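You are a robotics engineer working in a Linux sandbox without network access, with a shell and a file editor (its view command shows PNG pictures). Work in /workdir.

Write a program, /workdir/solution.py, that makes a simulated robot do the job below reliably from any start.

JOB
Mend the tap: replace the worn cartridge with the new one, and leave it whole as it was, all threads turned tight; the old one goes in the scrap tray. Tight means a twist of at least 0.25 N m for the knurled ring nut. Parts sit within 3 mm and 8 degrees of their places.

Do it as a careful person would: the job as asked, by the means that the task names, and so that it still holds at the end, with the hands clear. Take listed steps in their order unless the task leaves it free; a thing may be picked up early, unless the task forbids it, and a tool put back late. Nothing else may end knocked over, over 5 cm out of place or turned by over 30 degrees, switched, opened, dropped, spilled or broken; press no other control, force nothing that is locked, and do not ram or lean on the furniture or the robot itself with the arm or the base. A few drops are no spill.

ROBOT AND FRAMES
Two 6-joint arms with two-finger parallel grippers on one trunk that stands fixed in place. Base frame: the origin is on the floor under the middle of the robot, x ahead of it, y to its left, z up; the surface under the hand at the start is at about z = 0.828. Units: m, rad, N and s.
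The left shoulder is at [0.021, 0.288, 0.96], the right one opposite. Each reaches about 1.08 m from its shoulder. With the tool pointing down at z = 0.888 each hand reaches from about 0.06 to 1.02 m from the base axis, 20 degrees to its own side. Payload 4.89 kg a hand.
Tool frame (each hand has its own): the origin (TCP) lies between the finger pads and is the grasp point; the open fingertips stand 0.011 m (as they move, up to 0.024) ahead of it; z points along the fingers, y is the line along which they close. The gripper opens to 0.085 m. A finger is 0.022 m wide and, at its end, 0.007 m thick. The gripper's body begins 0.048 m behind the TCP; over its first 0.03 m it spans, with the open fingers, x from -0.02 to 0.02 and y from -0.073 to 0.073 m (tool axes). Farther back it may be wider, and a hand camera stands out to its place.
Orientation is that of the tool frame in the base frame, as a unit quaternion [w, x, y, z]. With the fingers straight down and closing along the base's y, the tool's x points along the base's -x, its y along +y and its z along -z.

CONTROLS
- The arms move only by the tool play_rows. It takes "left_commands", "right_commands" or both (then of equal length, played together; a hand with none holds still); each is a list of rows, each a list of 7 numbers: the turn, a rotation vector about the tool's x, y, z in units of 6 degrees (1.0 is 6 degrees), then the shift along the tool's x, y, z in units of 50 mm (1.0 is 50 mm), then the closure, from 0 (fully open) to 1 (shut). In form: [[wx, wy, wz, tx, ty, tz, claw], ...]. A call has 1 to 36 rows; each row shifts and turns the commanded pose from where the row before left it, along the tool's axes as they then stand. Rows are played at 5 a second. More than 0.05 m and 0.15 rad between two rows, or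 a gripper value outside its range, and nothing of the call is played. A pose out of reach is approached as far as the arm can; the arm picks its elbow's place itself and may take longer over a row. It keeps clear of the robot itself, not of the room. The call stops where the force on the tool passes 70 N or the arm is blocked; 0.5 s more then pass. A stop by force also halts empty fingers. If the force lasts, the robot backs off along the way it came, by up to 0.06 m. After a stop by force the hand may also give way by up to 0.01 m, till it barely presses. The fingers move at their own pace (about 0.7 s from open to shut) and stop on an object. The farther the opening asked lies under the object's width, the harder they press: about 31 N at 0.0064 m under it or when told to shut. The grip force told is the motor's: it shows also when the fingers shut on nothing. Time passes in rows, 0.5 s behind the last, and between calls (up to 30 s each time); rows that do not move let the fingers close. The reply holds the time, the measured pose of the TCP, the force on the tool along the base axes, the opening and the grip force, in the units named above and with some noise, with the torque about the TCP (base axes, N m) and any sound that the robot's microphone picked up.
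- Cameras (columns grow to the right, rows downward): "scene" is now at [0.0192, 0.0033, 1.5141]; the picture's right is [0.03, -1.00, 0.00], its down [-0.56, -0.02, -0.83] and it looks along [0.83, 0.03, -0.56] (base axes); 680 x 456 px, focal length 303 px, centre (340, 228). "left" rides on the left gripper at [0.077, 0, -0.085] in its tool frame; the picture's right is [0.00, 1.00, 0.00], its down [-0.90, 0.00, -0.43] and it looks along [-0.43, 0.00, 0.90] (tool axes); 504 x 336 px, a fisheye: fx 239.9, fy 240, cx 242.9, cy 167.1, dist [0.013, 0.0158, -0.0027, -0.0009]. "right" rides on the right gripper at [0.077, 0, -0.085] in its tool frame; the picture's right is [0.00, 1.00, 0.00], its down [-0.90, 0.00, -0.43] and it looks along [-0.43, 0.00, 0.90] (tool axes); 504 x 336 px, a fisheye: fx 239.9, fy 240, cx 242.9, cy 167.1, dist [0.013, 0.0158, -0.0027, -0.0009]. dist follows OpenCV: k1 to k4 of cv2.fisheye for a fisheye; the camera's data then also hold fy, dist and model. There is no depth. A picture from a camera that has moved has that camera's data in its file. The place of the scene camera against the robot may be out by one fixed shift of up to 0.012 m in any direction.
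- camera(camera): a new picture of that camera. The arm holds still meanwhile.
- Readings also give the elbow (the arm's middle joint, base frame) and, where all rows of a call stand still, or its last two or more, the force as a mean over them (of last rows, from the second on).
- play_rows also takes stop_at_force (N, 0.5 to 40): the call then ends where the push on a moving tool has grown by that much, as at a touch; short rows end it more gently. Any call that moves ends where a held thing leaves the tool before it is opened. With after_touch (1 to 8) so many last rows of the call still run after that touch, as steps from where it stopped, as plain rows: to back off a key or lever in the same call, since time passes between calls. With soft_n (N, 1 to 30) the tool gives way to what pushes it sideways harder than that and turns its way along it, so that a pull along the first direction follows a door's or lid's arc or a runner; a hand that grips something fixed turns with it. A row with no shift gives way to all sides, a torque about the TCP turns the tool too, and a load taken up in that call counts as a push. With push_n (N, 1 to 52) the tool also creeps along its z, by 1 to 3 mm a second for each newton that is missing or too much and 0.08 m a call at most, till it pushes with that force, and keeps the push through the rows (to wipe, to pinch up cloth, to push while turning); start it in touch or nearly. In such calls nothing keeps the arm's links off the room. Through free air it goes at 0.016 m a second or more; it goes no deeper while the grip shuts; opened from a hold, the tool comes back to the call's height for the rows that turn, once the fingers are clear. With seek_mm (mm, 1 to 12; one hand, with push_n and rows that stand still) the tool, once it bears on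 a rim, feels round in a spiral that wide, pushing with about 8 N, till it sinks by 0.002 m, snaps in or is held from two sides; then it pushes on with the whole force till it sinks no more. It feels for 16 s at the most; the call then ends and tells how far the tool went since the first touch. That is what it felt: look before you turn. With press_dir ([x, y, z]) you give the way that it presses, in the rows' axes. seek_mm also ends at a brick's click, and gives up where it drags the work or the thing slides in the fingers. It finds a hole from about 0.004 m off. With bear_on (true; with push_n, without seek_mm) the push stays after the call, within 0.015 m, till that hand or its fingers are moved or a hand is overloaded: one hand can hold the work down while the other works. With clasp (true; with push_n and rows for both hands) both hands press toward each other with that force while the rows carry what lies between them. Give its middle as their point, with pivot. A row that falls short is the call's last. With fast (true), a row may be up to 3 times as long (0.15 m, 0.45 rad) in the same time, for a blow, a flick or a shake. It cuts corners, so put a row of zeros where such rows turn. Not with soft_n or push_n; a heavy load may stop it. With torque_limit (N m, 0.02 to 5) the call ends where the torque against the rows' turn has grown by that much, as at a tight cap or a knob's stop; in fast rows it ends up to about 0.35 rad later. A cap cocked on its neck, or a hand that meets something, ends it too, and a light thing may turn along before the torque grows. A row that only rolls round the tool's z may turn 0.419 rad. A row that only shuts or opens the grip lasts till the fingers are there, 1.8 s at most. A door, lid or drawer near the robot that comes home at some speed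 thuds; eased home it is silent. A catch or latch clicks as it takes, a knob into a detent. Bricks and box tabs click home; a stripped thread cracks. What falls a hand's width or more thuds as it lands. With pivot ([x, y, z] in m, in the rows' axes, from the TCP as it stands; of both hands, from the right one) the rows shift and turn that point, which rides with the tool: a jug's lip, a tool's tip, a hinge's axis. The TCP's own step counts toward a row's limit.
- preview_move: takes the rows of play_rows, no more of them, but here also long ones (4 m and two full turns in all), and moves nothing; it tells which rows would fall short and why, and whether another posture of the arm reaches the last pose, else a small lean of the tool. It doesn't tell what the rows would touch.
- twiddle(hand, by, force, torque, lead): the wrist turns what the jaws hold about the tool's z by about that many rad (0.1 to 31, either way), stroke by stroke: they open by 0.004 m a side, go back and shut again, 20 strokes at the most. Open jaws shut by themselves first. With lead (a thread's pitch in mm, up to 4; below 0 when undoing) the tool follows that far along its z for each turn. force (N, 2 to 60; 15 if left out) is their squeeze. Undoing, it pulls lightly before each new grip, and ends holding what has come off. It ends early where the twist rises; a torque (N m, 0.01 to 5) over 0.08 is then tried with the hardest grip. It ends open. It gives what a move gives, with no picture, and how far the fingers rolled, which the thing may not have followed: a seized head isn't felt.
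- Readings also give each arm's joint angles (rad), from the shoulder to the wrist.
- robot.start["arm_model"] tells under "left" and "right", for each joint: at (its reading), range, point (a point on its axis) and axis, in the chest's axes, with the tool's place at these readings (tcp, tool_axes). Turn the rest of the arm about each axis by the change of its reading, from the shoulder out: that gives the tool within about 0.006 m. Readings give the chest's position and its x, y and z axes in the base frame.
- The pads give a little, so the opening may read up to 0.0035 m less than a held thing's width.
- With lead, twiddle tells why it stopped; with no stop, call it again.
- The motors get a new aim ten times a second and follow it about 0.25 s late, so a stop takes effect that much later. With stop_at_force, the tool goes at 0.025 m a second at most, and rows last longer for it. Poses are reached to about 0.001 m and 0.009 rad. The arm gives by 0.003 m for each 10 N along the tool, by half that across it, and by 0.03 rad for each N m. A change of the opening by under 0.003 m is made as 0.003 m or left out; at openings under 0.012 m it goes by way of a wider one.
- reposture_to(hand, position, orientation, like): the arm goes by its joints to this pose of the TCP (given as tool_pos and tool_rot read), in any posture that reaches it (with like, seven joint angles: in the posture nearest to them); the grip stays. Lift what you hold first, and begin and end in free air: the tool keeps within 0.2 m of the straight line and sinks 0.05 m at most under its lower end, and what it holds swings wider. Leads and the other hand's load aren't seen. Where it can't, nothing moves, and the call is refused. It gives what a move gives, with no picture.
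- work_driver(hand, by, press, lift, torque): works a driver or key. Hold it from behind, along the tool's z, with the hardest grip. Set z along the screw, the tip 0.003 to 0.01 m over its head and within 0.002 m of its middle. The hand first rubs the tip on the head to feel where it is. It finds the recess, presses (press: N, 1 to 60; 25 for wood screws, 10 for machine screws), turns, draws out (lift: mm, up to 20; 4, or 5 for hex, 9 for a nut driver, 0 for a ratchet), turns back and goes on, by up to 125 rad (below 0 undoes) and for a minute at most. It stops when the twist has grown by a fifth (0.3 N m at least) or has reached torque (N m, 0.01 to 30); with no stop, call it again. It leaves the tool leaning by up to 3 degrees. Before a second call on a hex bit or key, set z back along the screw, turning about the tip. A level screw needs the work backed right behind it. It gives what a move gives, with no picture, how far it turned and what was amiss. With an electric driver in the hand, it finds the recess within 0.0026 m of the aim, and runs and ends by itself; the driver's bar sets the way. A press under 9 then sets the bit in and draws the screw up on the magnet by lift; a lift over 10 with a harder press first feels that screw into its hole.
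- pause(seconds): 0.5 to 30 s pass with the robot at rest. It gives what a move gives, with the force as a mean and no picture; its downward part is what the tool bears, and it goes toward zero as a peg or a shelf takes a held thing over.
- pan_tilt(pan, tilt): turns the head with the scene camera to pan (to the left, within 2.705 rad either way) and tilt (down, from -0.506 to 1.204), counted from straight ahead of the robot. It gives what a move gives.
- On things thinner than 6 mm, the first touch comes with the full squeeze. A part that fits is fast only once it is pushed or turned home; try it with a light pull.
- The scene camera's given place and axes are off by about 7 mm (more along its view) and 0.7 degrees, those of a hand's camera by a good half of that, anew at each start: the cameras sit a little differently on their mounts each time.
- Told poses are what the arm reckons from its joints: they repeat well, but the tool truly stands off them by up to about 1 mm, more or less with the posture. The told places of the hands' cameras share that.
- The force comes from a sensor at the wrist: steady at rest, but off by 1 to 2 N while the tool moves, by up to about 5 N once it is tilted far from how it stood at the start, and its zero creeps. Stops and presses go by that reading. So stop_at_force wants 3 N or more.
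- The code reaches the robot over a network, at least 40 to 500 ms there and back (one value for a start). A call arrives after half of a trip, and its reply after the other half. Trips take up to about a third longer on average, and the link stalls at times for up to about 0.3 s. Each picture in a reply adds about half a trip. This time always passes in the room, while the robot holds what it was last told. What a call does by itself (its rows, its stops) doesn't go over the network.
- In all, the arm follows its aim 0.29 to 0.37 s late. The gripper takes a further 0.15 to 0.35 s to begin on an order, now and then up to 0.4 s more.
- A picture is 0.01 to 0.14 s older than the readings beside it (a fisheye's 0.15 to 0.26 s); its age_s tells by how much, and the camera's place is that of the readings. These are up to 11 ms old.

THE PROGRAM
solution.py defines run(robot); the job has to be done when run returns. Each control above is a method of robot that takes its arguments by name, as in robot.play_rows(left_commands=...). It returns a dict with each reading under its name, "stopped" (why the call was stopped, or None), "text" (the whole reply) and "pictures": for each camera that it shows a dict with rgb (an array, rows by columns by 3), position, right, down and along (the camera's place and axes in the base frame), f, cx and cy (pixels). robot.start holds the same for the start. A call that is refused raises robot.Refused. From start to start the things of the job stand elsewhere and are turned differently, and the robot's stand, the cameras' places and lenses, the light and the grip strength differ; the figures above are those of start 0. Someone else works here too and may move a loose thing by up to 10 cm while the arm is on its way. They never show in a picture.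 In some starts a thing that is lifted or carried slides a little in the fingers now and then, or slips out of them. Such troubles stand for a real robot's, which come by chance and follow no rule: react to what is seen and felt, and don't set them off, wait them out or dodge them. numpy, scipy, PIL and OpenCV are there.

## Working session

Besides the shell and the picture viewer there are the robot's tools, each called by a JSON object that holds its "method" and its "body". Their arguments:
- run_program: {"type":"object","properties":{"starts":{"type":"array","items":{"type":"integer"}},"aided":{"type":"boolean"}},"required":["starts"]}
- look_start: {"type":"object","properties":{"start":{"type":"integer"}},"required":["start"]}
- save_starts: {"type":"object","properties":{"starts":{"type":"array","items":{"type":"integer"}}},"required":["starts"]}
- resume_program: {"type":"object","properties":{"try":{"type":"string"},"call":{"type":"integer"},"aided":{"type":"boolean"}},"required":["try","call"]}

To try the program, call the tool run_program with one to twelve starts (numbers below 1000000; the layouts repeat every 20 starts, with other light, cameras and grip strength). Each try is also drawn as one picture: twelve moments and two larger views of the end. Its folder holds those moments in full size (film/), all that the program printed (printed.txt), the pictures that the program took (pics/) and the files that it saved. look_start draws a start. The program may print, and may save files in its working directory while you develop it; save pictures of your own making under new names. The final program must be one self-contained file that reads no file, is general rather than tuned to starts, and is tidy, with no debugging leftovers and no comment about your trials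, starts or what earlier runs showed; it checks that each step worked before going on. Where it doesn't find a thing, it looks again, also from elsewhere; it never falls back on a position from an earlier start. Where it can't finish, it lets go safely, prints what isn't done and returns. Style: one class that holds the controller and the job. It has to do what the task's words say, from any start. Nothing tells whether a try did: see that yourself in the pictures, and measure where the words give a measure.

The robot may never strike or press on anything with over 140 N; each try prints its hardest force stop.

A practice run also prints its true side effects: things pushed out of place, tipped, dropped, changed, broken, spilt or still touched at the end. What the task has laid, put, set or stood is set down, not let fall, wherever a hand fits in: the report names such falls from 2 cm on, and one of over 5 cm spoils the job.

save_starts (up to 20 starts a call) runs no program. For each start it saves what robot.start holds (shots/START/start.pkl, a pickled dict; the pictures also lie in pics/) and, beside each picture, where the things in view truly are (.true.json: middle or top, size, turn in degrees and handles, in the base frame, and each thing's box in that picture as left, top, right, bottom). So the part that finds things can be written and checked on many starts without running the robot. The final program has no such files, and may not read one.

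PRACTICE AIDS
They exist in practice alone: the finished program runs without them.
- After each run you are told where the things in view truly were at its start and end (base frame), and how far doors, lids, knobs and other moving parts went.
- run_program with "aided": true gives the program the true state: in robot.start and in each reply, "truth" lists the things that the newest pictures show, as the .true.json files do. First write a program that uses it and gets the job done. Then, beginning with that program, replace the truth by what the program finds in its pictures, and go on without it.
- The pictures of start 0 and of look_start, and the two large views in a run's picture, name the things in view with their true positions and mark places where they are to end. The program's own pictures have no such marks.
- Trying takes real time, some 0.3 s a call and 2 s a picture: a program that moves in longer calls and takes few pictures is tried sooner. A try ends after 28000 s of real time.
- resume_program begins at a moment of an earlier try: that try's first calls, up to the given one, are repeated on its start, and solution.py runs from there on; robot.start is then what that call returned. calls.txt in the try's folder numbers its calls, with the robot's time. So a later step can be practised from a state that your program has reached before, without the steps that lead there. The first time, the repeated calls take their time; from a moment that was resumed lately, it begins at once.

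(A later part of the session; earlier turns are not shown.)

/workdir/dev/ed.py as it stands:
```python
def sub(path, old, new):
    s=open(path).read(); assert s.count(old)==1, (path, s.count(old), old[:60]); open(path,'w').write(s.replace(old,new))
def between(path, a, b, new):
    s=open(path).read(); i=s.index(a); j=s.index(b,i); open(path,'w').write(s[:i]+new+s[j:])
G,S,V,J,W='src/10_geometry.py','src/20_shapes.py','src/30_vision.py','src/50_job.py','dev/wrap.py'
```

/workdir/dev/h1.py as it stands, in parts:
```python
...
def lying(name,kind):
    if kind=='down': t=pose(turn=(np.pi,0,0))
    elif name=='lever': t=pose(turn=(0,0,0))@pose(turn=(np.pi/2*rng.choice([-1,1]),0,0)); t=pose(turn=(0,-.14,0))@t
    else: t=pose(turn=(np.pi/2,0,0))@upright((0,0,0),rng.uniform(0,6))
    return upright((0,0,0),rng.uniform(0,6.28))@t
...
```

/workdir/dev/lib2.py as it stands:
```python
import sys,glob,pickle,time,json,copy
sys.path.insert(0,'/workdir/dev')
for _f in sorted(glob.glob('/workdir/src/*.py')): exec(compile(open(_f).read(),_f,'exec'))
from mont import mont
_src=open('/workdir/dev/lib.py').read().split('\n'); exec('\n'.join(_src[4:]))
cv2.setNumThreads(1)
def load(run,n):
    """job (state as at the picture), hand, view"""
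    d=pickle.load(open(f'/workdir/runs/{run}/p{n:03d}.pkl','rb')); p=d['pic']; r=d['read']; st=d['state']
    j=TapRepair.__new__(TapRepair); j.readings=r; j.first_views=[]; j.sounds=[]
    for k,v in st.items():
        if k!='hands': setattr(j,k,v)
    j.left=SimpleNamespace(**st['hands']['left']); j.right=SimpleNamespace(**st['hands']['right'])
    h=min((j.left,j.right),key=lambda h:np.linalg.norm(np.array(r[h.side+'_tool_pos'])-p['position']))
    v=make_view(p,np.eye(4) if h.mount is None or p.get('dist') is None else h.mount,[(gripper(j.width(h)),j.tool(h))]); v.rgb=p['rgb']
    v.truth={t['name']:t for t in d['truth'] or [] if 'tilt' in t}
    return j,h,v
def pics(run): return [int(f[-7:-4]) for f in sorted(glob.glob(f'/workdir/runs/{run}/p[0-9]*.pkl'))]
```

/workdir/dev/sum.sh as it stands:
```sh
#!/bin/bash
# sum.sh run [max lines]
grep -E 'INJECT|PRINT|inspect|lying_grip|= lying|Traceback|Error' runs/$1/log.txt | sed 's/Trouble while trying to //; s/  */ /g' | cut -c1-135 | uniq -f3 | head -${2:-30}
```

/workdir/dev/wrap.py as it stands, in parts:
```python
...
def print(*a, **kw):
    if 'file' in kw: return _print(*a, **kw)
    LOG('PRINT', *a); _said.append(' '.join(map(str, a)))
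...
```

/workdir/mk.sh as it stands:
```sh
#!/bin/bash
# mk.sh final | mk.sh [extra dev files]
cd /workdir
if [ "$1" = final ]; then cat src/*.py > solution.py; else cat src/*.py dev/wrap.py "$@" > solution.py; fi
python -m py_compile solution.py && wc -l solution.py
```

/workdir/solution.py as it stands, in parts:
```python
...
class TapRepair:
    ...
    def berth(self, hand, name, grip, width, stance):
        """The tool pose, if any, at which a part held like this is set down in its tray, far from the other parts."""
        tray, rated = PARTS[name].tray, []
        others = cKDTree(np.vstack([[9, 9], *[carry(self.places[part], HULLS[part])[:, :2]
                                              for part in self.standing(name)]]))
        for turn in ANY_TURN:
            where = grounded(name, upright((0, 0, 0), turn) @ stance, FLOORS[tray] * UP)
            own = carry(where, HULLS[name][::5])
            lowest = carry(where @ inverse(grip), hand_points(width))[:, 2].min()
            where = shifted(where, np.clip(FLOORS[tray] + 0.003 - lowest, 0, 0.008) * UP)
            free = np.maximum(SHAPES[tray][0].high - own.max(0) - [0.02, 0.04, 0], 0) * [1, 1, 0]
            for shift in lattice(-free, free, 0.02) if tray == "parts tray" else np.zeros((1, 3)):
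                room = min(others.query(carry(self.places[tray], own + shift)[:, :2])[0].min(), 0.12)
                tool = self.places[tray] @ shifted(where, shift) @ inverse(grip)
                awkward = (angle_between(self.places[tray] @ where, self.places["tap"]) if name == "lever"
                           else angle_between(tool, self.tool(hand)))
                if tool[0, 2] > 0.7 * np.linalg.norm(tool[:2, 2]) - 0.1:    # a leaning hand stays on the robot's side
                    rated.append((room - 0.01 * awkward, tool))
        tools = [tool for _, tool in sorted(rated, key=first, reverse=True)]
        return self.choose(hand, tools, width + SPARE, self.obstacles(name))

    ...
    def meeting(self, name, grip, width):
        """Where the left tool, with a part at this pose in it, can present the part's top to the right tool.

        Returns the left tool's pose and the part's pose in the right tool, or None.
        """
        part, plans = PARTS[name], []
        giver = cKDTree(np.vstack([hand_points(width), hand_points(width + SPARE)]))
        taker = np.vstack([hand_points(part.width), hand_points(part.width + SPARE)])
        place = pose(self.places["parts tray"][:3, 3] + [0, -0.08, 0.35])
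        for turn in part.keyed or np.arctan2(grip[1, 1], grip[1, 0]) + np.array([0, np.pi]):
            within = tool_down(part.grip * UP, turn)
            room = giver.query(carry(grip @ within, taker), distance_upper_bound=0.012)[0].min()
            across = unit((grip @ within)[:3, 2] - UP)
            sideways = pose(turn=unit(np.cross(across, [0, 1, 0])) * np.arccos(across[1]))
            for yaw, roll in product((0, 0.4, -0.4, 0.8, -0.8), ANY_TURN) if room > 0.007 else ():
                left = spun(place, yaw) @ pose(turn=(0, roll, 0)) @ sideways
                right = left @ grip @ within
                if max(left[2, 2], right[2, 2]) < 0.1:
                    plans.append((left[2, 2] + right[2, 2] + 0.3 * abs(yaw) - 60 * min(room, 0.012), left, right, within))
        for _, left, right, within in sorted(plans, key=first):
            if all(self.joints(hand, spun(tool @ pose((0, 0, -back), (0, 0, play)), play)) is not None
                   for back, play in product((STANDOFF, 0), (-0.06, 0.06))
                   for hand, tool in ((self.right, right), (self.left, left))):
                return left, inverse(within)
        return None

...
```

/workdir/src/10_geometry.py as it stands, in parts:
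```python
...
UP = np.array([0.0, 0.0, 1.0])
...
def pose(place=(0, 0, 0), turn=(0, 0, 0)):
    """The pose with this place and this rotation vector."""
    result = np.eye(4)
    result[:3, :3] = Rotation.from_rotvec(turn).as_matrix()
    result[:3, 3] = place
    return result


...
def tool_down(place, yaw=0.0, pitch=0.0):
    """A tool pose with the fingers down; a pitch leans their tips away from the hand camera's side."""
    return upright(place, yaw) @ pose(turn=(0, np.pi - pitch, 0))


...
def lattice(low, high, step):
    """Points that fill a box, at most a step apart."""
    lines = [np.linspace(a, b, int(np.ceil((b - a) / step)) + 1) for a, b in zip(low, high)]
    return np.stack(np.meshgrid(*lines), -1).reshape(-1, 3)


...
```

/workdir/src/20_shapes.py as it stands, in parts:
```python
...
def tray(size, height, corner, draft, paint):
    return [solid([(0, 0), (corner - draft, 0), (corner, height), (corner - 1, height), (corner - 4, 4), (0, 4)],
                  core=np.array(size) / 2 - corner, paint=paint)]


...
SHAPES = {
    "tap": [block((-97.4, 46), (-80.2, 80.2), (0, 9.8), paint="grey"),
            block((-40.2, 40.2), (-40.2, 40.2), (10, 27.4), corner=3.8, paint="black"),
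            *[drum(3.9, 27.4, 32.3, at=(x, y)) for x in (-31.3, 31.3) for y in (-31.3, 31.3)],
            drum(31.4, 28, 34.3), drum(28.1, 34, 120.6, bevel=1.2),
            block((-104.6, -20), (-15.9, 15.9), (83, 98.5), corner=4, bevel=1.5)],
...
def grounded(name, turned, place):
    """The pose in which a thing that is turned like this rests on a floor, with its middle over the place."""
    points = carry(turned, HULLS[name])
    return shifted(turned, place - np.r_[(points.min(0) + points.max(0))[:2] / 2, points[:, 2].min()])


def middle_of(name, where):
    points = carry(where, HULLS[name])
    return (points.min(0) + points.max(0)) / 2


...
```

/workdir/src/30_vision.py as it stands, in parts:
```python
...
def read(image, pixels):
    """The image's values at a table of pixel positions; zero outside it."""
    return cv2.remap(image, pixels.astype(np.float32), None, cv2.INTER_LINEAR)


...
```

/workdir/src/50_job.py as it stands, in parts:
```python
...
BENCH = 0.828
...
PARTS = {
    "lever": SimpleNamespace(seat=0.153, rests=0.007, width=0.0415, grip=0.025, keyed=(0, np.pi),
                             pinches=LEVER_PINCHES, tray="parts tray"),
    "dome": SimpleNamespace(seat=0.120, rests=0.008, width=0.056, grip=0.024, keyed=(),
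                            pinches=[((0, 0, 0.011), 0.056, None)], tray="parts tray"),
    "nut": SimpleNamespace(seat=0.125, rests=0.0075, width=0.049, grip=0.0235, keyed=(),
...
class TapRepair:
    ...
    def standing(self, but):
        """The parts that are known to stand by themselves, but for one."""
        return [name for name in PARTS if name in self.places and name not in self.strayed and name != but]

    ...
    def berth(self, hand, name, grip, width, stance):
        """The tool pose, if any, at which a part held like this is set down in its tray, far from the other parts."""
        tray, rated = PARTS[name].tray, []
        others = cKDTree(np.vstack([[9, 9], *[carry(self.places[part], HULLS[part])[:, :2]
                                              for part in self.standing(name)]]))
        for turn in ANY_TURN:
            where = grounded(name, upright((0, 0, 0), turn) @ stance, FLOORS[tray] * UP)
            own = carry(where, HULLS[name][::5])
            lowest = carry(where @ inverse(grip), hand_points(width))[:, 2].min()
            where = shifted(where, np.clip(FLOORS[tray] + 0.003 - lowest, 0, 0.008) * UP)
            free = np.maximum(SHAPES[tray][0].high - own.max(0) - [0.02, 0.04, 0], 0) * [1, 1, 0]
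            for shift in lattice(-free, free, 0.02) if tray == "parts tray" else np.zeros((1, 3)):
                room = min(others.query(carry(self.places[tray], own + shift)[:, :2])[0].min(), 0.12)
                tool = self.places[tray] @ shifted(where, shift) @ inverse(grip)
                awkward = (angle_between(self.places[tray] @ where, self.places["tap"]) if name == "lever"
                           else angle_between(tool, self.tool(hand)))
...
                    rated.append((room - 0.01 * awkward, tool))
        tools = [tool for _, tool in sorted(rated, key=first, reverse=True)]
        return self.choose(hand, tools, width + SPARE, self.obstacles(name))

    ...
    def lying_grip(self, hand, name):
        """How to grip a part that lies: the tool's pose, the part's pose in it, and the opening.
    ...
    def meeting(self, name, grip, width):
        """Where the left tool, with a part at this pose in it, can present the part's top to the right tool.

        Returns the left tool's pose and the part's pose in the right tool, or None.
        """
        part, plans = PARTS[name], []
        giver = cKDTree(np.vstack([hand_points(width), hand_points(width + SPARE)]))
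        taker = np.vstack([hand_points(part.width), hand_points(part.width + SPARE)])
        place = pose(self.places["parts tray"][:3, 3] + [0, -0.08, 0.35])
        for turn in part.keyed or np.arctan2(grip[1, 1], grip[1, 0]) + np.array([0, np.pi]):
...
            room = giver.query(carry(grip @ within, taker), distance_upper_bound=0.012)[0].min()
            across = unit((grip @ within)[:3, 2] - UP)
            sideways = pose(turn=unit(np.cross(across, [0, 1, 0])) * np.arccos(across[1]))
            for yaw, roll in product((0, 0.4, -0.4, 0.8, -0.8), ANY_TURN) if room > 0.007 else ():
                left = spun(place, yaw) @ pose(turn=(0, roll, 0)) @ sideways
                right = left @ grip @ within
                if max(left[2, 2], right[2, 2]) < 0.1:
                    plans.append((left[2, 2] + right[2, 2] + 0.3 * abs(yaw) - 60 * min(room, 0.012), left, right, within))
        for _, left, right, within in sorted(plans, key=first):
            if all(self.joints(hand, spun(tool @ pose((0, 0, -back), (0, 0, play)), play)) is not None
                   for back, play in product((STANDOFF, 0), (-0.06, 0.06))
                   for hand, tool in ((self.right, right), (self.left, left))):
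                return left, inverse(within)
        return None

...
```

{"method": "run_program", "body": {"starts": [3,7,8], "aided": true}}

```text
start 3: the program ran to its end; ended at 1014 s after 491 calls; force stops 0; side effects: mx nut is still touched; picture: runs/024_start3/film.png
truly, at the start (base frame, m): spare mixer tap middle [0.596, 0.132, 0.895], turned -112.0 degrees; new cartridge middle [0.612, 0.32, 0.868], turned -76.0 degrees; cover dome middle [0.625, 0.12, 0.964], turned -112.0 degrees; tap lever middle [0.595, 0.133, 0.999], turned -112.0 degrees; scrap tray top [0.656, -0.117, 0.832], turned -86.0 degrees; tap parts tray middle [0.614, 0.39, 0.834], turned -90.0 degrees
truly, at the end (base frame, m): spare mixer tap middle [0.596, 0.132, 0.895], turned -112.0 degrees; new cartridge middle [0.554, 0.321, 0.868], turned -122.0 degrees; knurled ring nut middle [0.557, 0.321, 0.878], turned -38.0 degrees; cover dome middle [0.667, 0.329, 0.847], turned -120.0 degrees; tap lever middle [0.647, 0.448, 0.849], turned -119.0 degrees; worn cartridge middle [0.623, 0.121, 0.964], turned -112.0 degrees; scrap tray top [0.656, -0.117, 0.832], turned -86.0 degrees; tap parts tray middle [0.615, 0.391, 0.834], turned -90.0 degrees; top centre bench drawer middle [0.7, 0.302, 0.682], slid to 0.0 (shut 0.0, open 0.38); reading glasses middle [0.81, 0.2, 0.849], turned -78.0 degrees; measuring jug middle [0.84, 0.42, 0.9], turned 110.0 degrees; silver ring middle [0.78, 0.06, 0.832], turned -90.0 degrees; brass bangle middle [0.915, 0.28, 0.832], turned -90.0 degrees; wax disc middle [0.8, 0.61, 0.836], turned -80.0 degrees; wax disc middle [0.87, 0.6, 0.836], turned -80.0 degrees; middle centre bench drawer middle [0.697, 0.302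, 0.479], slid to 0.0 (shut 0.0, open 0.38)
truly, parts that move: battery tester test button slides from 0 (shut) to 3 (open) mm: -0 at the start, -0 to -0 on the way, -0 at the end; ultraviolet box lid turns from 0 (shut) to 100 (open) degrees: -0 at the start, -0 to -0 on the way, -0 at the end; wax warmer heat dial turns from 0 (shut) to 180 (open) degrees: 0 at the start, 0 to 0 on the way, 0 at the end; top centre bench drawer slides from 0 (shut) to 380 (open) mm: 0 at the start, 0 to 0 on the way, 0 at the end; ultrasonic cleaner start button slides from 0 (shut) to 3 (open) mm: -0 at the start, -0 to -0 on the way, -0 at the end; middle centre bench drawer slides from 0 (shut) to 380 (open) mm: 0 at the start, 0 to 0 on the way, 0 at the end
t 1014.2 calls 491 cpu 152 troubles 12 LOST nut err [11.3  7.9 -2.4] yaw 73.5 tilt 107.3/24

start 7: the program ran to its end; ended at 783 s after 390 calls; force stops 0; side effects: none; picture: runs/024_start7/film.png
truly, at the start (base frame, m): spare mixer tap middle [0.57, -0.034, 0.895], turned -89.0 degrees; new cartridge middle [0.537, 0.172, 0.868], turned 77.0 degrees; cover dome middle [0.601, -0.034, 0.964], turned -89.0 degrees; tap lever middle [0.568, -0.034, 0.999], turned -89.0 degrees; scrap tray top [0.523, -0.234, 0.832], turned -71.0 degrees; tap parts tray middle [0.51, 0.276, 0.834], turned -96.0 degrees; measuring jug middle [0.74, 0.32, 0.9], turned 110.0 degrees; reading glasses middle [0.71, 0.1, 0.849], turned -78.0 degrees; scrap tray middle [0.523, -0.234, 0.843], turned -71.0 degrees
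truly, at the end (base frame, m): spare mixer tap middle [0.57, -0.034, 0.895], turned -89.0 degrees; new cartridge middle [0.453, 0.299, 0.868], turned 84.0 degrees; knurled ring nut middle [0.492, 0.268, 0.84], turned -164.0 degrees; cover dome middle [0.551, 0.332, 0.847], turned -96.0 degrees; tap lever middle [0.52, 0.218, 0.849], turned -66.0 degrees; worn cartridge middle [0.599, -0.034, 0.964], turned -89.0 degrees; scrap tray top [0.523, -0.234, 0.832], turned -71.0 degrees; tap parts tray middle [0.51, 0.276, 0.834], turned -96.0 degrees; ultraviolet box start button middle [0.663, -0.56, 0.861], slid to -0.0 (shut 0.0, open 0.003); paper tissue middle [0.51, -0.7, 0.828], its own corners [[0.437, -0.656, 0.828], [0.466, -0.773, 0.828], [0.583, -0.744, 0.828], [0.554, -0.627, 0.828]], 100% lying open
truly, parts that move: battery tester test button slides from 0 (shut) to 3 (open) mm: -0 at the start, -0 to -0 on the way, -0 at the end; scent diffuser lid turns from 0 (shut) to 110 (open) degrees: -0 at the start, -0 to -0 on the way, -0 at the end; scent diffuser mist button slides from 0 (shut) to 3 (open) mm: -0 at the start, -0 to -0 on the way, -0 at the end; ultraviolet box lid turns from 0 (shut) to 100 (open) degrees: -0 at the start, -0 to -0 on the way, -0 at the end; ultraviolet box start button slides from 0 (shut) to 3 (open) mm: -0 at the start, -0 to -0 on the way, -0 at the end; top centre bench drawer slides from 0 (shut) to 380 (open) mm: 0 at the start, 0 to 0 on the way, 0 at the end; wax warmer heat dial turns from 0 (shut) to 180 (open) degrees: 0 at the start, 0 to 0 on the way, 0 at the end; ultrasonic cleaner start button slides from 0 (shut) to 3 (open) mm: -0 at the start, -0 to -0 on the way, -0 at the end
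t 783.4 calls 390 cpu 60 troubles 1 RECOVERED nut err [-1.2 -0.8  0. ] yaw 68.3 tilt 0.0/0

start 8: the program ran to its end; ended at 761 s after 385 calls; force stops 0; side effects: none; picture: runs/024_start8/film.png
truly, at the start (base frame, m): spare mixer tap middle [0.689, -0.102, 0.895], turned -101.0 degrees; new cartridge middle [0.693, 0.104, 0.868], turned 131.0 degrees; cover dome middle [0.719, -0.108, 0.964], turned -101.0 degrees; tap lever middle [0.687, -0.102, 0.999], turned -101.0 degrees; scrap tray top [0.714, -0.354, 0.832], turned -99.0 degrees
truly, at the end (base frame, m): spare mixer tap middle [0.689, -0.102, 0.895], turned -101.0 degrees; new cartridge middle [0.621, 0.116, 0.868], turned -58.0 degrees; knurled ring nut middle [0.624, 0.198, 0.84], turned 48.0 degrees; cover dome middle [0.734, 0.135, 0.847], turned -86.0 degrees; tap lever middle [0.701, 0.265, 0.849], turned -86.0 degrees; worn cartridge middle [0.718, -0.108, 0.964], turned -101.0 degrees; scrap tray top [0.714, -0.354, 0.832], turned -99.0 degrees; mixer tap leaflet middle [0.659, 0.601, 0.961], turned -90.0 degrees
truly, parts that move: scent diffuser lid turns from 0 (shut) to 110 (open) degrees: -0 at the start, -0 to -0 on the way, -0 at the end; battery tester test button slides from 0 (shut) to 3 (open) mm: -0 at the start, -0 to -0 on the way, -0 at the end; scent diffuser mist button slides from 0 (shut) to 3 (open) mm: -0 at the start, -0 to -0 on the way, -0 at the end; ultraviolet box lid turns from 0 (shut) to 100 (open) degrees: -0 at the start, -0 to -0 on the way, -0 at the end; ultraviolet box start button slides from 0 (shut) to 3 (open) mm: -0 at the start, -0 to -0 on the way, -0 at the end; top centre bench drawer slides from 0 (shut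) to 380 (open) mm: 0 at the start, 0 to 0 on the way, 0 at the end; wax warmer heat dial turns from 0 (shut) to 180 (open) degrees: 0 at the start, 0 to 0 on the way, 0 at the end; ultrasonic cleaner start button slides from 0 (shut) to 3 (open) mm: -0 at the start, -0 to -0 on the way, -0 at the end
t 761.3 calls 385 cpu 60 troubles 1 RECOVERED nut err [-0.   0.1  0. ] yaw -164.3 tilt 0.0/0
```

```bash
cd /workdir; for s in 3 7 8; do echo == $s; dev/sum.sh 024_start$s 24 | grep -v INJECT; grep -c "no lay" runs/024_start$s/log.txt; done
```

```text
== 3
 91 t164 = inspect left new cartridge at [614.8 460. 847. ] q0.50 err [-0.5 0.5 -1.5] yaw 12.3 tilt 89.8/90 cpu12
 91 t164 > lying_grip left new cartridge
105 t201 PRINT recover new cartridge: the new cartridge slipped out of the fingers
121 t226 = inspect left new cartridge at [588.3 462.1 847. ] q0.50 err [ 0.1 -0.2 -0.8] yaw 135.1 tilt 89.0/90 cpu11
121 t226 > lying_grip left new cartridge
181 t343 PRINT RECOVERED new cartridge err [-0.6 -0.7 0. ] yaw 0.4 tilt 0.0/0
276 t552 > lying_grip left nut
312 t635 PRINT fake the nut did not touch down in its tray
325 t662 PRINT recover nut: the nut did not touch down in its tray
382 t781 PRINT recover nut: the nut does not stand where it was set down
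401 t817 = inspect left nut at [558.4 323.1 847. ] q0.53 err [-0.7 -0.1 0.6] yaw -118.5 tilt 107.3/107 cpu8
401 t817 > lying_grip left nut
437 t905 PRINT recover nut: the nut did not touch down in its tray
491 t1014 PRINT LOST nut err [11.3 7.9 -2.4] yaw 73.5 tilt 107.3/24
0
== 7
100 t178 = inspect left new cartridge at [573.4 340.2 847. ] q0.58 err [-2.5 2.9 -0.5] yaw 171.6 tilt 89.6/90 cpu12
100 t178 > lying_grip left new cartridge
164 t313 PRINT RECOVERED new cartridge err [-1.1 0.5 0. ] yaw 0.8 tilt 0.0/0
260 t529 > lying_grip left nut
304 t621 PRINT fake the nut is not where it was
321 t648 = inspect left nut at [474.9 249.5 847. ] q0.48 err [-1. -0.5 -0.1] yaw -68.0 tilt 179.7/180 cpu9
321 t648 > lying_grip left nut
385 t774 PRINT RECOVERED nut err [-1.2 -0.8 0. ] yaw 68.3 tilt 0.0/0
0
== 8
 95 t168 = inspect left new cartridge at [699.6 154. 847. ] q0.60 err [-0.1 0.2 0.2] yaw -9.9 tilt 89.2/90 cpu12
 95 t168 > lying_grip left new cartridge
155 t283 PRINT RECOVERED new cartridge err [ 0.4 -0.4 0. ] yaw -0.2 tilt 0.0/0
252 t497 > lying_grip left nut
299 t593 PRINT fake the nut is not where it was
316 t622 = inspect left nut at [663.9 187.2 847. ] q0.51 err [ 0.1 -0.2 0.1] yaw 164.4 tilt 179.8/180 cpu9
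316 t622 > lying_grip left nut
380 t752 PRINT RECOVERED nut err [-0. 0.1 0. ] yaw -164.3 tilt 0.0/0
0
```

```bash
cd /workdir; python - <<'E'
exec(open('dev/ed.py').read())
sub(J,'''            within = tool_down(part.grip * UP, turn)
''','''            within = tool_down((part.grip - 0.009) * UP, turn, -0.4) @ pose((0, 0, -0.012))    # leaning, to reach further
''')
sub(J,'''                if tool[0, 2] > 0.7 * np.linalg.norm(tool[:2, 2]) - 0.1:    # a leaning hand stays on the robot's side
                    rated.append''','''                leans_from_robot = tool[0, 2] > 0.7 * np.linalg.norm(tool[:2, 2]) - 0.1
                if room > 0.012 and leans_from_robot:
                    rated.append''')
E
grep -B6 "slipped out" runs/024_start3/log.txt | head -8 | sed 's/  */ /g' | cut -c1-150
cat > dev/h3.py <<'E'
from lib2 import *
exec(open('h1.py').read().split('for run in')[0].split('\n',1)[1])
for run in sys.argv[1:]:
  ps=pics(run)
  for n in ps:
    j,h,v=load(run,n)
    if len(j.standing(None))>=4 and not j.left.holds: break
  j.setbacks=0; tray=j.places['parts tray'][:3,3]; out=[]
  for name,kind in (('lever','down'),('lever','side'),('dome','down'),('dome','side'),('nut','down'),('nut','side'),('new cartridge','side')):
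        old=j.places[name]; j.places[name]=grounded(name,lying(name,kind),np.r_[middle_of(name,old)[:2],BENCH+.004]); j.strayed={name}; t=time.time()
        try:
            tool,grip,w=j.lying_grip(j.left,name); m=j.meeting(name,grip,w)
            b=None if m is None else j.berth(j.right,name,m[1],PARTS[name].width,np.eye(4))
            out.append('nomeet' if m is None else 'NOBERTH' if b is None else 'l%d%s %.0fs'%(np.degrees(np.arccos(-tool[2,2]*.9999)),np.round((b[:2,3]-tray[:2])*100).astype(int),time.time()-t))
        except RuntimeError: out.append('FAIL')
        j.places[name]=old
  print(run[-7:],np.round(tray[:2],2),' | '.join(out))
E
cd dev; export OMP_NUM_THREADS=1 OPENBLAS_NUM_THREADS=1; (python h3.py 021_start21 021_start23 021_start22 & python h3.py 021_start24 021_start26 021_start31; wait)
```

```text
 99 t191 . l 5 stop_a=20 at [606. 461.3 876.8] F [ 0. -0.1 -1.2] Tz 0.01 w34.8 
100 t193 . l 5 at [605.7 460.9 925.4] F [ 0.2 -0.1 -1.1] Tz 0.0 w34.8 
100 t193 > stand_up new cartridge
102 t194 = measure_grip left new cartridge q0.58 grip [-20. 0.2 14.3] [57.3 0.4] err [-0.3 0.7 -0.1] yaw -10.1 tilt 90.1/90 PRIOR [-0.3 0.2 -0.7] yaw 
104 t198 . l 7 at [ 605.8 460.2 1051.3] F [ 0.3 0.2 -0.6] Tz 0.02 w0.0 the held thing left the tool; the thud
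104 t198 > note_slip left
105 t201 !! the new cartridge slipped out of the fingers
105 t201 PRINT Trouble while trying to recover new cartridge: the new cartridge slipped out of the fingers
start24 [0.56 0.34] l0[-1  7] 0s | l30[-1  7] 0s | l0[-6 -5] 0s | l29[-6 -4] 0s | l0[ 3 -1] 0s | l14[ 5 -1] 0s | l0[ 2 -8] 0s
start26 [0.6  0.33] l0[0 5] 0s | l30[-5  7] 0s | l0[ 5 -6] 0s | l29[ 5 -6] 0s | l0[-6 -1] 0s | l14[-6 -3] 0s | l0[-7  6] 0s
start31 [0.51 0.21] l0[6 7] 0s | l30[0 7] 0s | l0[ 5 -3] 0s | l29[ 4 -3] 0s | l0[-6  0] 0s | l14[-6  0] 0s | l0[-2 -7] 0s
start21 [0.7  0.32] l0[-5  4] 0s | NOBERTH | l0[-6 -6] 0s | l29[-6 -6] 0s | l0[ 1 -3] 1s | l14[ 1 -1] 0s | l0[ 6 -8] 0s
start23 [0.61 0.39] NOBERTH | NOBERTH | l0[-6  1] 0s | l29[-6 -1] 0s | l0[ 5 -5] 1s | l14[ 3 -1] 0s | l0[ 1 -8] 0s
start22 [0.66 0.31] NOBERTH | l30[-2  4] 0s | l0[-6 -2] 0s | l29[-6 -2] 0s | l0[ 3 -1] 0s | l14[1 1] 0s | l0[ 1 -8] 0s
```

```bash
cd /workdir/dev; export OMP_NUM_THREADS=1 OPENBLAS_NUM_THREADS=1; python - <<'E'
s=open('h3.py').read()
s=s.replace("j.strayed={name};","j.strayed={name}|({'dome','nut'} if name=='lever' else {'nut'} if name=='dome' else set());")
open('h3.py','w').write(s)
E
(python h3.py 021_start2{0,1,2,3,5,7,8,9} & python h3.py 021_start30 018_start12 018_start19 017_start13 017_start18; wait)
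```

```text
start30 [0.56 0.25] l0[0 5] 0s | l30[0 5] 0s | l0[ 3 -4] 0s | l29[ 5 -4] 0s | l0[-4 -3] 0s | l14[-6 -3] 0s | l0[-1 -8] 0s
start12 [0.61 0.29] l0[0 7] 0s | l30[-6  7] 0s | l0[ 5 -3] 0s | nomeet | l0[-6 -1] 0s | l14[-6 -1] 0s | l0[-1 -8] 0s
start19 [0.68 0.35] l0[-4  1] 0s | l30[-4  1] 0s | l0[-6 -6] 0s | l29[-6 -6] 0s | l0[ 1 -3] 0s | l14[ 1 -3] 1s | l0[-3  0] 0s
start13 [0.56 0.26] l0[0 7] 0s | l30[0 7] 0s | l0[-6 -4] 0s | l29[-6 -4] 0s | l0[ 5 -1] 0s | l14[ 3 -1] 0s | l0[ 5 -7] 0s
start18 [0.7  0.34] l0[-1 -1] 1s | l30[-1 -1] 1s | l0[ 4 -7] 0s | l29[ 4 -7] 0s | l0[-4 -3] 0s | l14[-6  0] 0s | NOBERTH
start20 [0.62 0.24] l0[-1  7] 0s | l30[-1  7] 0s | l0[ 5 -2] 0s | l29[ 5 -2] 0s | FAIL | FAIL | l0[ 7 -6] 0s
start21 [0.7  0.32] l0[-3  5] 0s | l30[-5  4] 0s | l0[-6 -6] 0s | l29[-6 -6] 0s | l0[ 1 -3] 1s | l14[ 0 -1] 1s | l0[ 6 -8] 0s
start22 [0.66 0.31] l0[-1  5] 0s | l30[-5  4] 0s | l0[-6 -2] 0s | l29[-6 -2] 0s | l0[ 3 -1] 0s | l14[1 1] 0s | l0[ 1 -8] 0s
start23 [0.61 0.39] l0[-3  3] 1s | l30[-3  3] 1s | l0[-6  1] 0s | l29[-6 -1] 0s | l0[ 5 -5] 0s | l14[1 1] 0s | l0[ 1 -8] 0s
start25 [0.57 0.28] l0[6 5] 0s | l30[6 5] 0s | l0[ 5 -3] 0s | l29[ 5 -2] 0s | l0[-6 -2] 0s | l14[-6 -2] 0s | l0[-3 -8] 0s
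start27 [0.51 0.28] l0[-5  4] 0s | l30[-5  4] 0s | l0[-6 -4] 0s | l29[-6 -4] 0s | l0[ 5 -1] 0s | l14[ 5 -2] 0s | l0[ 0 -8] 0s
start28 [0.68 0.19] l0[-7  7] 0s | l30[-7  7] 0s | l0[ 5 -1] 0s | l29[-4 -1] 0s | l0[ 5 -1] 0s | l14[5 0] 0s | l0[ 1 -7] 0s
start29 [0.51 0.32] l0[-1  4] 0s | l30[-5  3] 0s | l0[-5 -5] 0s | l29[-5 -5] 0s | l0[ 4 -2] 0s | l14[ 4 -2] 0s | l0[5 7] 0s
```

```bash
cd /workdir; python - <<'E'
exec(open('dev/ed.py').read())
sub(J,'''            free = np.maximum(SHAPES[tray][0].high - own.max(0) - [0.02, 0.04, 0], 0) * [1, 1, 0]
            for shift in lattice(-free, free, 0.02) if tray == "parts tray" else np.zeros((1, 3)):
''','''            free = np.maximum(SHAPES[tray][0].high - own.max(0) - 0.02, 0) * [1, 1, 0]
            for shift in lattice(-free, free - [0, 0.02, 0], 0.02) if tray == "parts tray" else np.zeros((1, 3)):
''')
E
./mk.sh; rm -rf /tmp/src_v4; cp -r src /tmp/src_v4; df -h /workdir | tail -1; du -sh runs
```

```text
1485 solution.py
/dev/vda        252G  4.3G   77G   6% /
2.9G	runs
```

{"method": "run_program", "body": {"starts": [32,33,34,35,36,37,38,39], "aided": true}}

```text
start 32: the program ran to its end; ended at 421 s after 234 calls; force stops 0; side effects: none; picture: runs/025_start32/film.png
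truly, at the start (base frame, m): spare mixer tap middle [0.613, 0.008, 0.895], turned -71.0 degrees; new cartridge middle [0.595, 0.217, 0.868], turned 36.0 degrees; cover dome middle [0.642, 0.018, 0.964], turned -71.0 degrees; tap lever middle [0.611, 0.008, 0.999], turned -71.0 degrees; scrap tray top [0.597, -0.205, 0.832], turned -122.0 degrees; scrap tray middle [0.597, -0.205, 0.843], turned -122.0 degrees; tap parts tray middle [0.614, 0.29, 0.834], turned -90.0 degrees; rechargeable battery middle [0.78, -0.2, 0.853], turned -80.0 degrees; battery tester test button middle [0.796, -0.284, 0.851], slid to -0.0 (shut 0.0, open 0.003); rechargeable battery middle [0.8, -0.165, 0.853], turned -80.0 degrees
truly, at the end (base frame, m): spare mixer tap middle [0.614, 0.009, 0.895], turned -71.0 degrees; new cartridge middle [0.595, 0.216, 0.868], turned 36.0 degrees; knurled ring nut middle [0.563, 0.299, 0.865], turned 48.0 degrees; cover dome middle [0.666, 0.261, 0.847], turned -59.0 degrees; tap lever middle [0.624, 0.36, 0.849], turned -90.0 degrees; worn cartridge middle [0.561, 0.297, 0.868], turned -60.0 degrees; scrap tray top [0.597, -0.205, 0.832], turned -122.0 degrees; mixer tap leaflet middle [0.615, 0.669, 0.961], turned -86.0 degrees; tap parts tray middle [0.614, 0.29, 0.834], turned -90.0 degrees
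truly, parts that move: battery tester test button slides from 0 (shut) to 3 (open) mm: -0 at the start, -0 to -0 on the way, -0 at the end; ultraviolet box lid turns from 0 (shut) to 100 (open) degrees: -0 at the start, -0 to -0 on the way, -0 at the end; top centre bench drawer slides from 0 (shut) to 380 (open) mm: 0 at the start, 0 to 0 on the way, 0 at the end; wax warmer heat dial turns from 0 (shut) to 180 (open) degrees: 0 at the start, 0 to 0 on the way, 0 at the end
t 420.9 calls 234 cpu 38 troubles 10 Not done: take off the ring nut; put the worn cartridge in the scrap tray; put in the new cartridge;

start 33: the program ran to its end; ended at 783 s after 384 calls; force stops 0; side effects: none; picture: runs/025_start33/film.png
truly, at the start (base frame, m): spare mixer tap middle [0.525, -0.046, 0.895], turned -88.0 degrees; new cartridge middle [0.606, 0.16, 0.868], turned -132.0 degrees; cover dome middle [0.556, -0.045, 0.964], turned -88.0 degrees; tap lever middle [0.524, -0.046, 0.999], turned -88.0 degrees; scrap tray top [0.577, -0.284, 0.832], turned -101.0 degrees; scrap tray middle [0.577, -0.284, 0.843], turned -101.0 degrees
truly, at the end (base frame, m): spare mixer tap middle [0.526, -0.046, 0.895], turned -88.0 degrees; cover dome middle [0.556, -0.045, 0.964], turned -89.0 degrees; tap lever middle [0.524, -0.046, 0.999], turned -87.0 degrees; worn cartridge middle [0.576, -0.288, 0.85], turned 135.0 degrees; scrap tray top [0.577, -0.284, 0.832], turned -101.0 degrees; tap parts tray middle [0.56, 0.258, 0.834], turned -93.0 degrees; scrap tray middle [0.577, -0.284, 0.843], turned -101.0 degrees; mixer tap leaflet middle [0.561, 0.729, 0.961], turned -87.0 degrees
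truly, parts that move: battery tester test button slides from 0 (shut) to 3 (open) mm: -0 at the start, -0 to -0 on the way, -0 at the end; ultraviolet box lid turns from 0 (shut) to 100 (open) degrees: -0 at the start, -0 to -0 on the way, -0 at the end; ultraviolet box start button slides from 0 (shut) to 3 (open) mm: -0 at the start, -0 to -0 on the way, -0 at the end; top centre bench drawer slides from 0 (shut) to 380 (open) mm: 0 at the start, 0 to 0 on the way, 0 at the end; wax warmer heat dial turns from 0 (shut) to 180 (open) degrees: 0 at the start, 0 to 0 on the way, 0 at the end; middle centre bench drawer slides from 0 (shut) to 380 (open) mm: 0 at the start, 0 to 0 on the way, 0 at the end; top right bench drawer slides from 0 (shut) to 380 (open) mm: 0 at the start, 0 to 0 on the way, 0 at the end; scent diffuser lid turns from 0 (shut) to 110 (open) degrees: -0 at the start, -0 to -0 on the way, -0 at the end
t 782.5 calls 384 cpu 68 troubles 1 The tap is mended.

start 34: the program ran to its end; ended at 637 s after 327 calls; force stops 0; side effects: none; picture: runs/025_start34/film.png
truly, at the start (base frame, m): spare mixer tap middle [0.612, -0.062, 0.895], turned -67.0 degrees; new cartridge middle [0.64, 0.149, 0.868], turned -55.0 degrees; cover dome middle [0.641, -0.051, 0.964], turned -67.0 degrees; tap lever middle [0.611, -0.063, 0.999], turned -67.0 degrees; scrap tray top [0.591, -0.298, 0.832], turned -72.0 degrees; tap parts tray middle [0.62, 0.225, 0.834], turned -93.0 degrees; scrap tray middle [0.591, -0.298, 0.843], turned -72.0 degrees
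truly, at the end (base frame, m): spare mixer tap middle [0.612, -0.062, 0.895], turned -67.0 degrees; cover dome middle [0.641, -0.051, 0.964], turned -68.0 degrees; tap lever middle [0.611, -0.063, 0.999], turned -68.0 degrees; worn cartridge middle [0.592, -0.298, 0.868], turned -71.0 degrees; scrap tray top [0.591, -0.298, 0.832], turned -72.0 degrees; mixer tap leaflet middle [0.604, 0.65, 0.961], turned -89.0 degrees; scrap tray middle [0.591, -0.298, 0.843], turned -72.0 degrees
truly, parts that move: battery tester test button slides from 0 (shut) to 3 (open) mm: -0 at the start, -0 to -0 on the way, -0 at the end; ultraviolet box lid turns from 0 (shut) to 100 (open) degrees: -0 at the start, -0 to -0 on the way, -0 at the end; ultraviolet box start button slides from 0 (shut) to 3 (open) mm: -0 at the start, -0 to -0 on the way, -0 at the end; top centre bench drawer slides from 0 (shut) to 380 (open) mm: 0 at the start, 0 to 0 on the way, 0 at the end; wax warmer heat dial turns from 0 (shut) to 180 (open) degrees: 0 at the start, 0 to 0 on the way, 0 at the end; middle centre bench drawer slides from 0 (shut) to 380 (open) mm: 0 at the start, 0 to 0 on the way, 0 at the end; top right bench drawer slides from 0 (shut) to 380 (open) mm: 0 at the start, 0 to 0 on the way, 0 at the end
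t 637.4 calls 327 cpu 40 troubles 1 The tap is mended.

start 35: the program ran to its end; ended at 677 s after 352 calls; force stops 0; side effects: none; picture: runs/025_start35/film.png
truly, at the start (base frame, m): spare mixer tap middle [0.543, 0.042, 0.895], turned -113.0 degrees; new cartridge middle [0.575, 0.265, 0.868], turned -19.0 degrees; cover dome middle [0.572, 0.03, 0.964], turned -113.0 degrees; tap lever middle [0.542, 0.042, 0.999], turned -113.0 degrees; scrap tray top [0.547, -0.194, 0.832], turned -104.0 degrees; scrap tray middle [0.547, -0.194, 0.843], turned -104.0 degrees; tap parts tray middle [0.58, 0.337, 0.834], turned -91.0 degrees; measuring jug middle [0.79, 0.37, 0.9], turned 110.0 degrees; rechargeable battery middle [0.73, -0.15, 0.853], turned -80.0 degrees; rechargeable battery middle [0.75, -0.115, 0.853], turned -80.0 degrees
truly, at the end (base frame, m): spare mixer tap middle [0.543, 0.042, 0.895], turned -113.0 degrees; cover dome middle [0.572, 0.03, 0.964], turned -113.0 degrees; tap lever middle [0.542, 0.042, 0.999], turned -113.0 degrees; worn cartridge middle [0.548, -0.192, 0.868], turned -105.0 degrees; scrap tray top [0.547, -0.194, 0.832], turned -104.0 degrees; tap parts tray middle [0.58, 0.337, 0.834], turned -91.0 degrees; paper tissue middle [0.56, -0.65, 0.828], its own corners [[0.487, -0.606, 0.828], [0.516, -0.723, 0.828], [0.633, -0.694, 0.828], [0.604, -0.577, 0.828]], 100% lying open
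truly, parts that move: battery tester test button slides from 0 (shut) to 3 (open) mm: -0 at the start, -0 to -0 on the way, -0 at the end; ultraviolet box lid turns from 0 (shut) to 100 (open) degrees: -0 at the start, -0 to -0 on the way, -0 at the end; ultraviolet box start button slides from 0 (shut) to 3 (open) mm: -0 at the start, -0 to -0 on the way, -0 at the end; wax warmer heat dial turns from 0 (shut) to 180 (open) degrees: 0 at the start, 0 to 0 on the way, 0 at the end; top centre bench drawer slides from 0 (shut) to 380 (open) mm: 0 at the start, 0 to 0 on the way, 0 at the end; middle centre bench drawer slides from 0 (shut) to 380 (open) mm: 0 at the start, 0 to 0 on the way, 0 at the end; top right bench drawer slides from 0 (shut) to 380 (open) mm: 0 at the start, 0 to 0 on the way, 0 at the end
t 677.3 calls 352 cpu 47 troubles 1 The tap is mended.

start 36: the program ran to its end; ended at 630 s after 315 calls; force stops 0; side effects: none; picture: runs/025_start36/film.png
truly, at the start (base frame, m): spare mixer tap middle [0.559, 0.025, 0.895], turned -88.0 degrees; new cartridge middle [0.498, 0.203, 0.868], turned -92.0 degrees; cover dome middle [0.59, 0.026, 0.964], turned -88.0 degrees; tap lever middle [0.557, 0.025, 0.999], turned -88.0 degrees; scrap tray top [0.548, -0.219, 0.832], turned -86.0 degrees; scrap tray middle [0.548, -0.219, 0.843], turned -86.0 degrees; tap parts tray middle [0.553, 0.281, 0.834], turned -92.0 degrees; rechargeable battery middle [0.73, -0.2, 0.853], turned -80.0 degrees; battery tester test button middle [0.746, -0.284, 0.851], slid to -0.0 (shut 0.0, open 0.003); rechargeable battery middle [0.75, -0.165, 0.853], turned -80.0 degrees; measuring jug middle [0.79, 0.32, 0.9], turned 110.0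 degrees; battery tester middle [0.78, -0.28, 0.848], turned -84.0 degrees; reading glasses middle [0.76, 0.1, 0.849], turned -78.0 degrees
truly, at the end (base frame, m): spare mixer tap middle [0.559, 0.025, 0.895], turned -88.0 degrees; cover dome middle [0.59, 0.026, 0.964], turned -90.0 degrees; tap lever middle [0.558, 0.025, 0.999], turned -88.0 degrees; worn cartridge middle [0.549, -0.221, 0.868], turned -86.0 degrees; scrap tray top [0.548, -0.219, 0.832], turned -86.0 degrees; tap parts tray middle [0.553, 0.281, 0.834], turned -92.0 degrees; mixer tap leaflet middle [0.56, 0.718, 0.961], turned -95.0 degrees
truly, parts that move: battery tester test button slides from 0 (shut) to 3 (open) mm: -0 at the start, -0 to -0 on the way, -0 at the end; ultraviolet box lid turns from 0 (shut) to 100 (open) degrees: -0 at the start, -0 to -0 on the way, -0 at the end; top right bench drawer slides from 0 (shut) to 380 (open) mm: 0 at the start, 0 to 0 on the way, 0 at the end; top centre bench drawer slides from 0 (shut) to 380 (open) mm: 0 at the start, 0 to 0 on the way, 0 at the end; wax warmer heat dial turns from 0 (shut) to 180 (open) degrees: 0 at the start, 0 to 0 on the way, 0 at the end; middle centre bench drawer slides from 0 (shut) to 380 (open) mm: 0 at the start, 0 to 0 on the way, 0 at the end
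t 630.0 calls 315 cpu 36 troubles 0 The tap is mended.

start 37: the program ran to its end; ended at 620 s after 318 calls; force stops 0; side effects: none; picture: runs/025_start37/film.png
truly, at the start (base frame, m): spare mixer tap middle [0.612, -0.028, 0.895], turned -46.0 degrees; new cartridge middle [0.612, 0.165, 0.868], turned 142.0 degrees; cover dome middle [0.634, -0.007, 0.964], turned -46.0 degrees; tap lever middle [0.611, -0.03, 0.999], turned -46.0 degrees; scrap tray top [0.592, -0.284, 0.832], turned -90.0 degrees; scrap tray middle [0.592, -0.284, 0.843], turned -90.0 degrees; tap parts tray middle [0.598, 0.247, 0.834], turned -92.0 degrees
truly, at the end (base frame, m): spare mixer tap middle [0.612, -0.028, 0.895], turned -46.0 degrees; cover dome middle [0.634, -0.007, 0.964], turned -46.0 degrees; tap lever middle [0.611, -0.03, 0.999], turned -46.0 degrees; worn cartridge middle [0.592, -0.283, 0.868], turned -60.0 degrees; scrap tray top [0.592, -0.284, 0.832], turned -90.0 degrees
truly, parts that move: battery tester test button slides from 0 (shut) to 3 (open) mm: -0 at the start, -0 to -0 on the way, -0 at the end; ultraviolet box lid turns from 0 (shut) to 100 (open) degrees: -0 at the start, -0 to -0 on the way, -0 at the end; ultraviolet box start button slides from 0 (shut) to 3 (open) mm: -0 at the start, -0 to -0 on the way, -0 at the end; top right bench drawer slides from 0 (shut) to 380 (open) mm: 0 at the start, 0 to 0 on the way, 0 at the end; top centre bench drawer slides from 0 (shut) to 380 (open) mm: 0 at the start, 0 to 0 on the way, 0 at the end; wax warmer heat dial turns from 0 (shut) to 180 (open) degrees: 0 at the start, 0 to 0 on the way, 0 at the end; middle centre bench drawer slides from 0 (shut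) to 380 (open) mm: 0 at the start, 0 to 0 on the way, 0 at the end
t 620.2 calls 318 cpu 37 troubles 0 The tap is mended.

start 38: the program ran to its end; ended at 625 s after 314 calls; force stops 0; side effects: none; picture: runs/025_start38/film.png
truly, at the start (base frame, m): spare mixer tap middle [0.732, 0.045, 0.895], turned -103.0 degrees; new cartridge middle [0.647, 0.239, 0.868], turned -127.0 degrees; cover dome middle [0.762, 0.038, 0.964], turned -103.0 degrees; tap lever middle [0.73, 0.045, 0.999], turned -103.0 degrees; scrap tray top [0.775, -0.183, 0.832], turned -79.0 degrees; tap parts tray middle [0.7, 0.343, 0.834], turned -95.0 degrees
truly, at the end (base frame, m): spare mixer tap middle [0.732, 0.045, 0.895], turned -103.0 degrees; cover dome middle [0.762, 0.038, 0.964], turned -108.0 degrees; tap lever middle [0.73, 0.045, 0.999], turned -102.0 degrees; worn cartridge middle [0.776, -0.184, 0.868], turned -110.0 degrees; scrap tray top [0.775, -0.183, 0.832], turned -79.0 degrees
truly, parts that move: battery tester test button slides from 0 (shut) to 3 (open) mm: -0 at the start, -0 to -0 on the way, -0 at the end; scent diffuser mist button slides from 0 (shut) to 3 (open) mm: -0 at the start, -0 to -0 on the way, -0 at the end; ultraviolet box lid turns from 0 (shut) to 100 (open) degrees: -0 at the start, -0 to -0 on the way, -0 at the end; electric toothbrush power button slides from 0 (shut) to 3 (open) mm: -0 at the start, -0 to -0 on the way, -0 at the end; top centre bench drawer slides from 0 (shut) to 380 (open) mm: 0 at the start, 0 to 0 on the way, 0 at the end; wax warmer heat dial turns from 0 (shut) to 180 (open) degrees: 0 at the start, 0 to 0 on the way, 0 at the end; middle centre bench drawer slides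 from 0 (shut) to 380 (open) mm: 0 at the start, 0 to 0 on the way, 0 at the end; top right bench drawer slides from 0 (shut) to 380 (open) mm: 0 at the start, 0 to 0 on the way, 0 at the end
t 624.9 calls 314 cpu 37 troubles 0 The tap is mended.

start 39: the program ran to its end; ended at 731 s after 322 calls; force stops 0; side effects: none; picture: runs/025_start39/film.png
truly, at the start (base frame, m): spare mixer tap middle [0.653, 0.095, 0.895], turned -80.0 degrees; new cartridge middle [0.756, 0.247, 0.868], turned -6.0 degrees; cover dome middle [0.683, 0.101, 0.964], turned -80.0 degrees; tap lever middle [0.651, 0.095, 0.999], turned -80.0 degrees; scrap tray top [0.652, -0.159, 0.832], turned -63.0 degrees; scrap tray middle [0.652, -0.159, 0.843], turned -63.0 degrees
truly, at the end (base frame, m): spare mixer tap middle [0.653, 0.095, 0.895], turned -80.0 degrees; cover dome middle [0.683, 0.101, 0.964], turned -79.0 degrees; tap lever middle [0.651, 0.095, 0.999], turned -80.0 degrees; worn cartridge middle [0.654, -0.159, 0.868], turned -94.0 degrees; scrap tray top [0.652, -0.159, 0.832], turned -63.0 degrees
truly, parts that move: battery tester test button slides from 0 (shut) to 3 (open) mm: -0 at the start, -0 to -0 on the way, -0 at the end; ultraviolet box lid turns from 0 (shut) to 100 (open) degrees: -0 at the start, -0 to -0 on the way, -0 at the end; top right bench drawer slides from 0 (shut) to 380 (open) mm: 0 at the start, 0 to 0 on the way, 0 at the end; ultraviolet box start button slides from 0 (shut) to 3 (open) mm: -0 at the start, -0 to -0 on the way, -0 at the end; electric toothbrush power button slides from 0 (shut) to 3 (open) mm: -0 at the start, -0 to -0 on the way, -0 at the end; wax warmer heat dial turns from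 0 (shut) to 180 (open) degrees: 0 at the start, 0 to 0 on the way, 0 at the end; top centre bench drawer slides from 0 (shut) to 380 (open) mm: 0 at the start, 0 to 0 on the way, 0 at the end; middle centre bench drawer slides from 0 (shut) to 380 (open) mm: 0 at the start, 0 to 0 on the way, 0 at the end
t 730.4 calls 322 cpu 39 troubles 1 The tap is mended.
```

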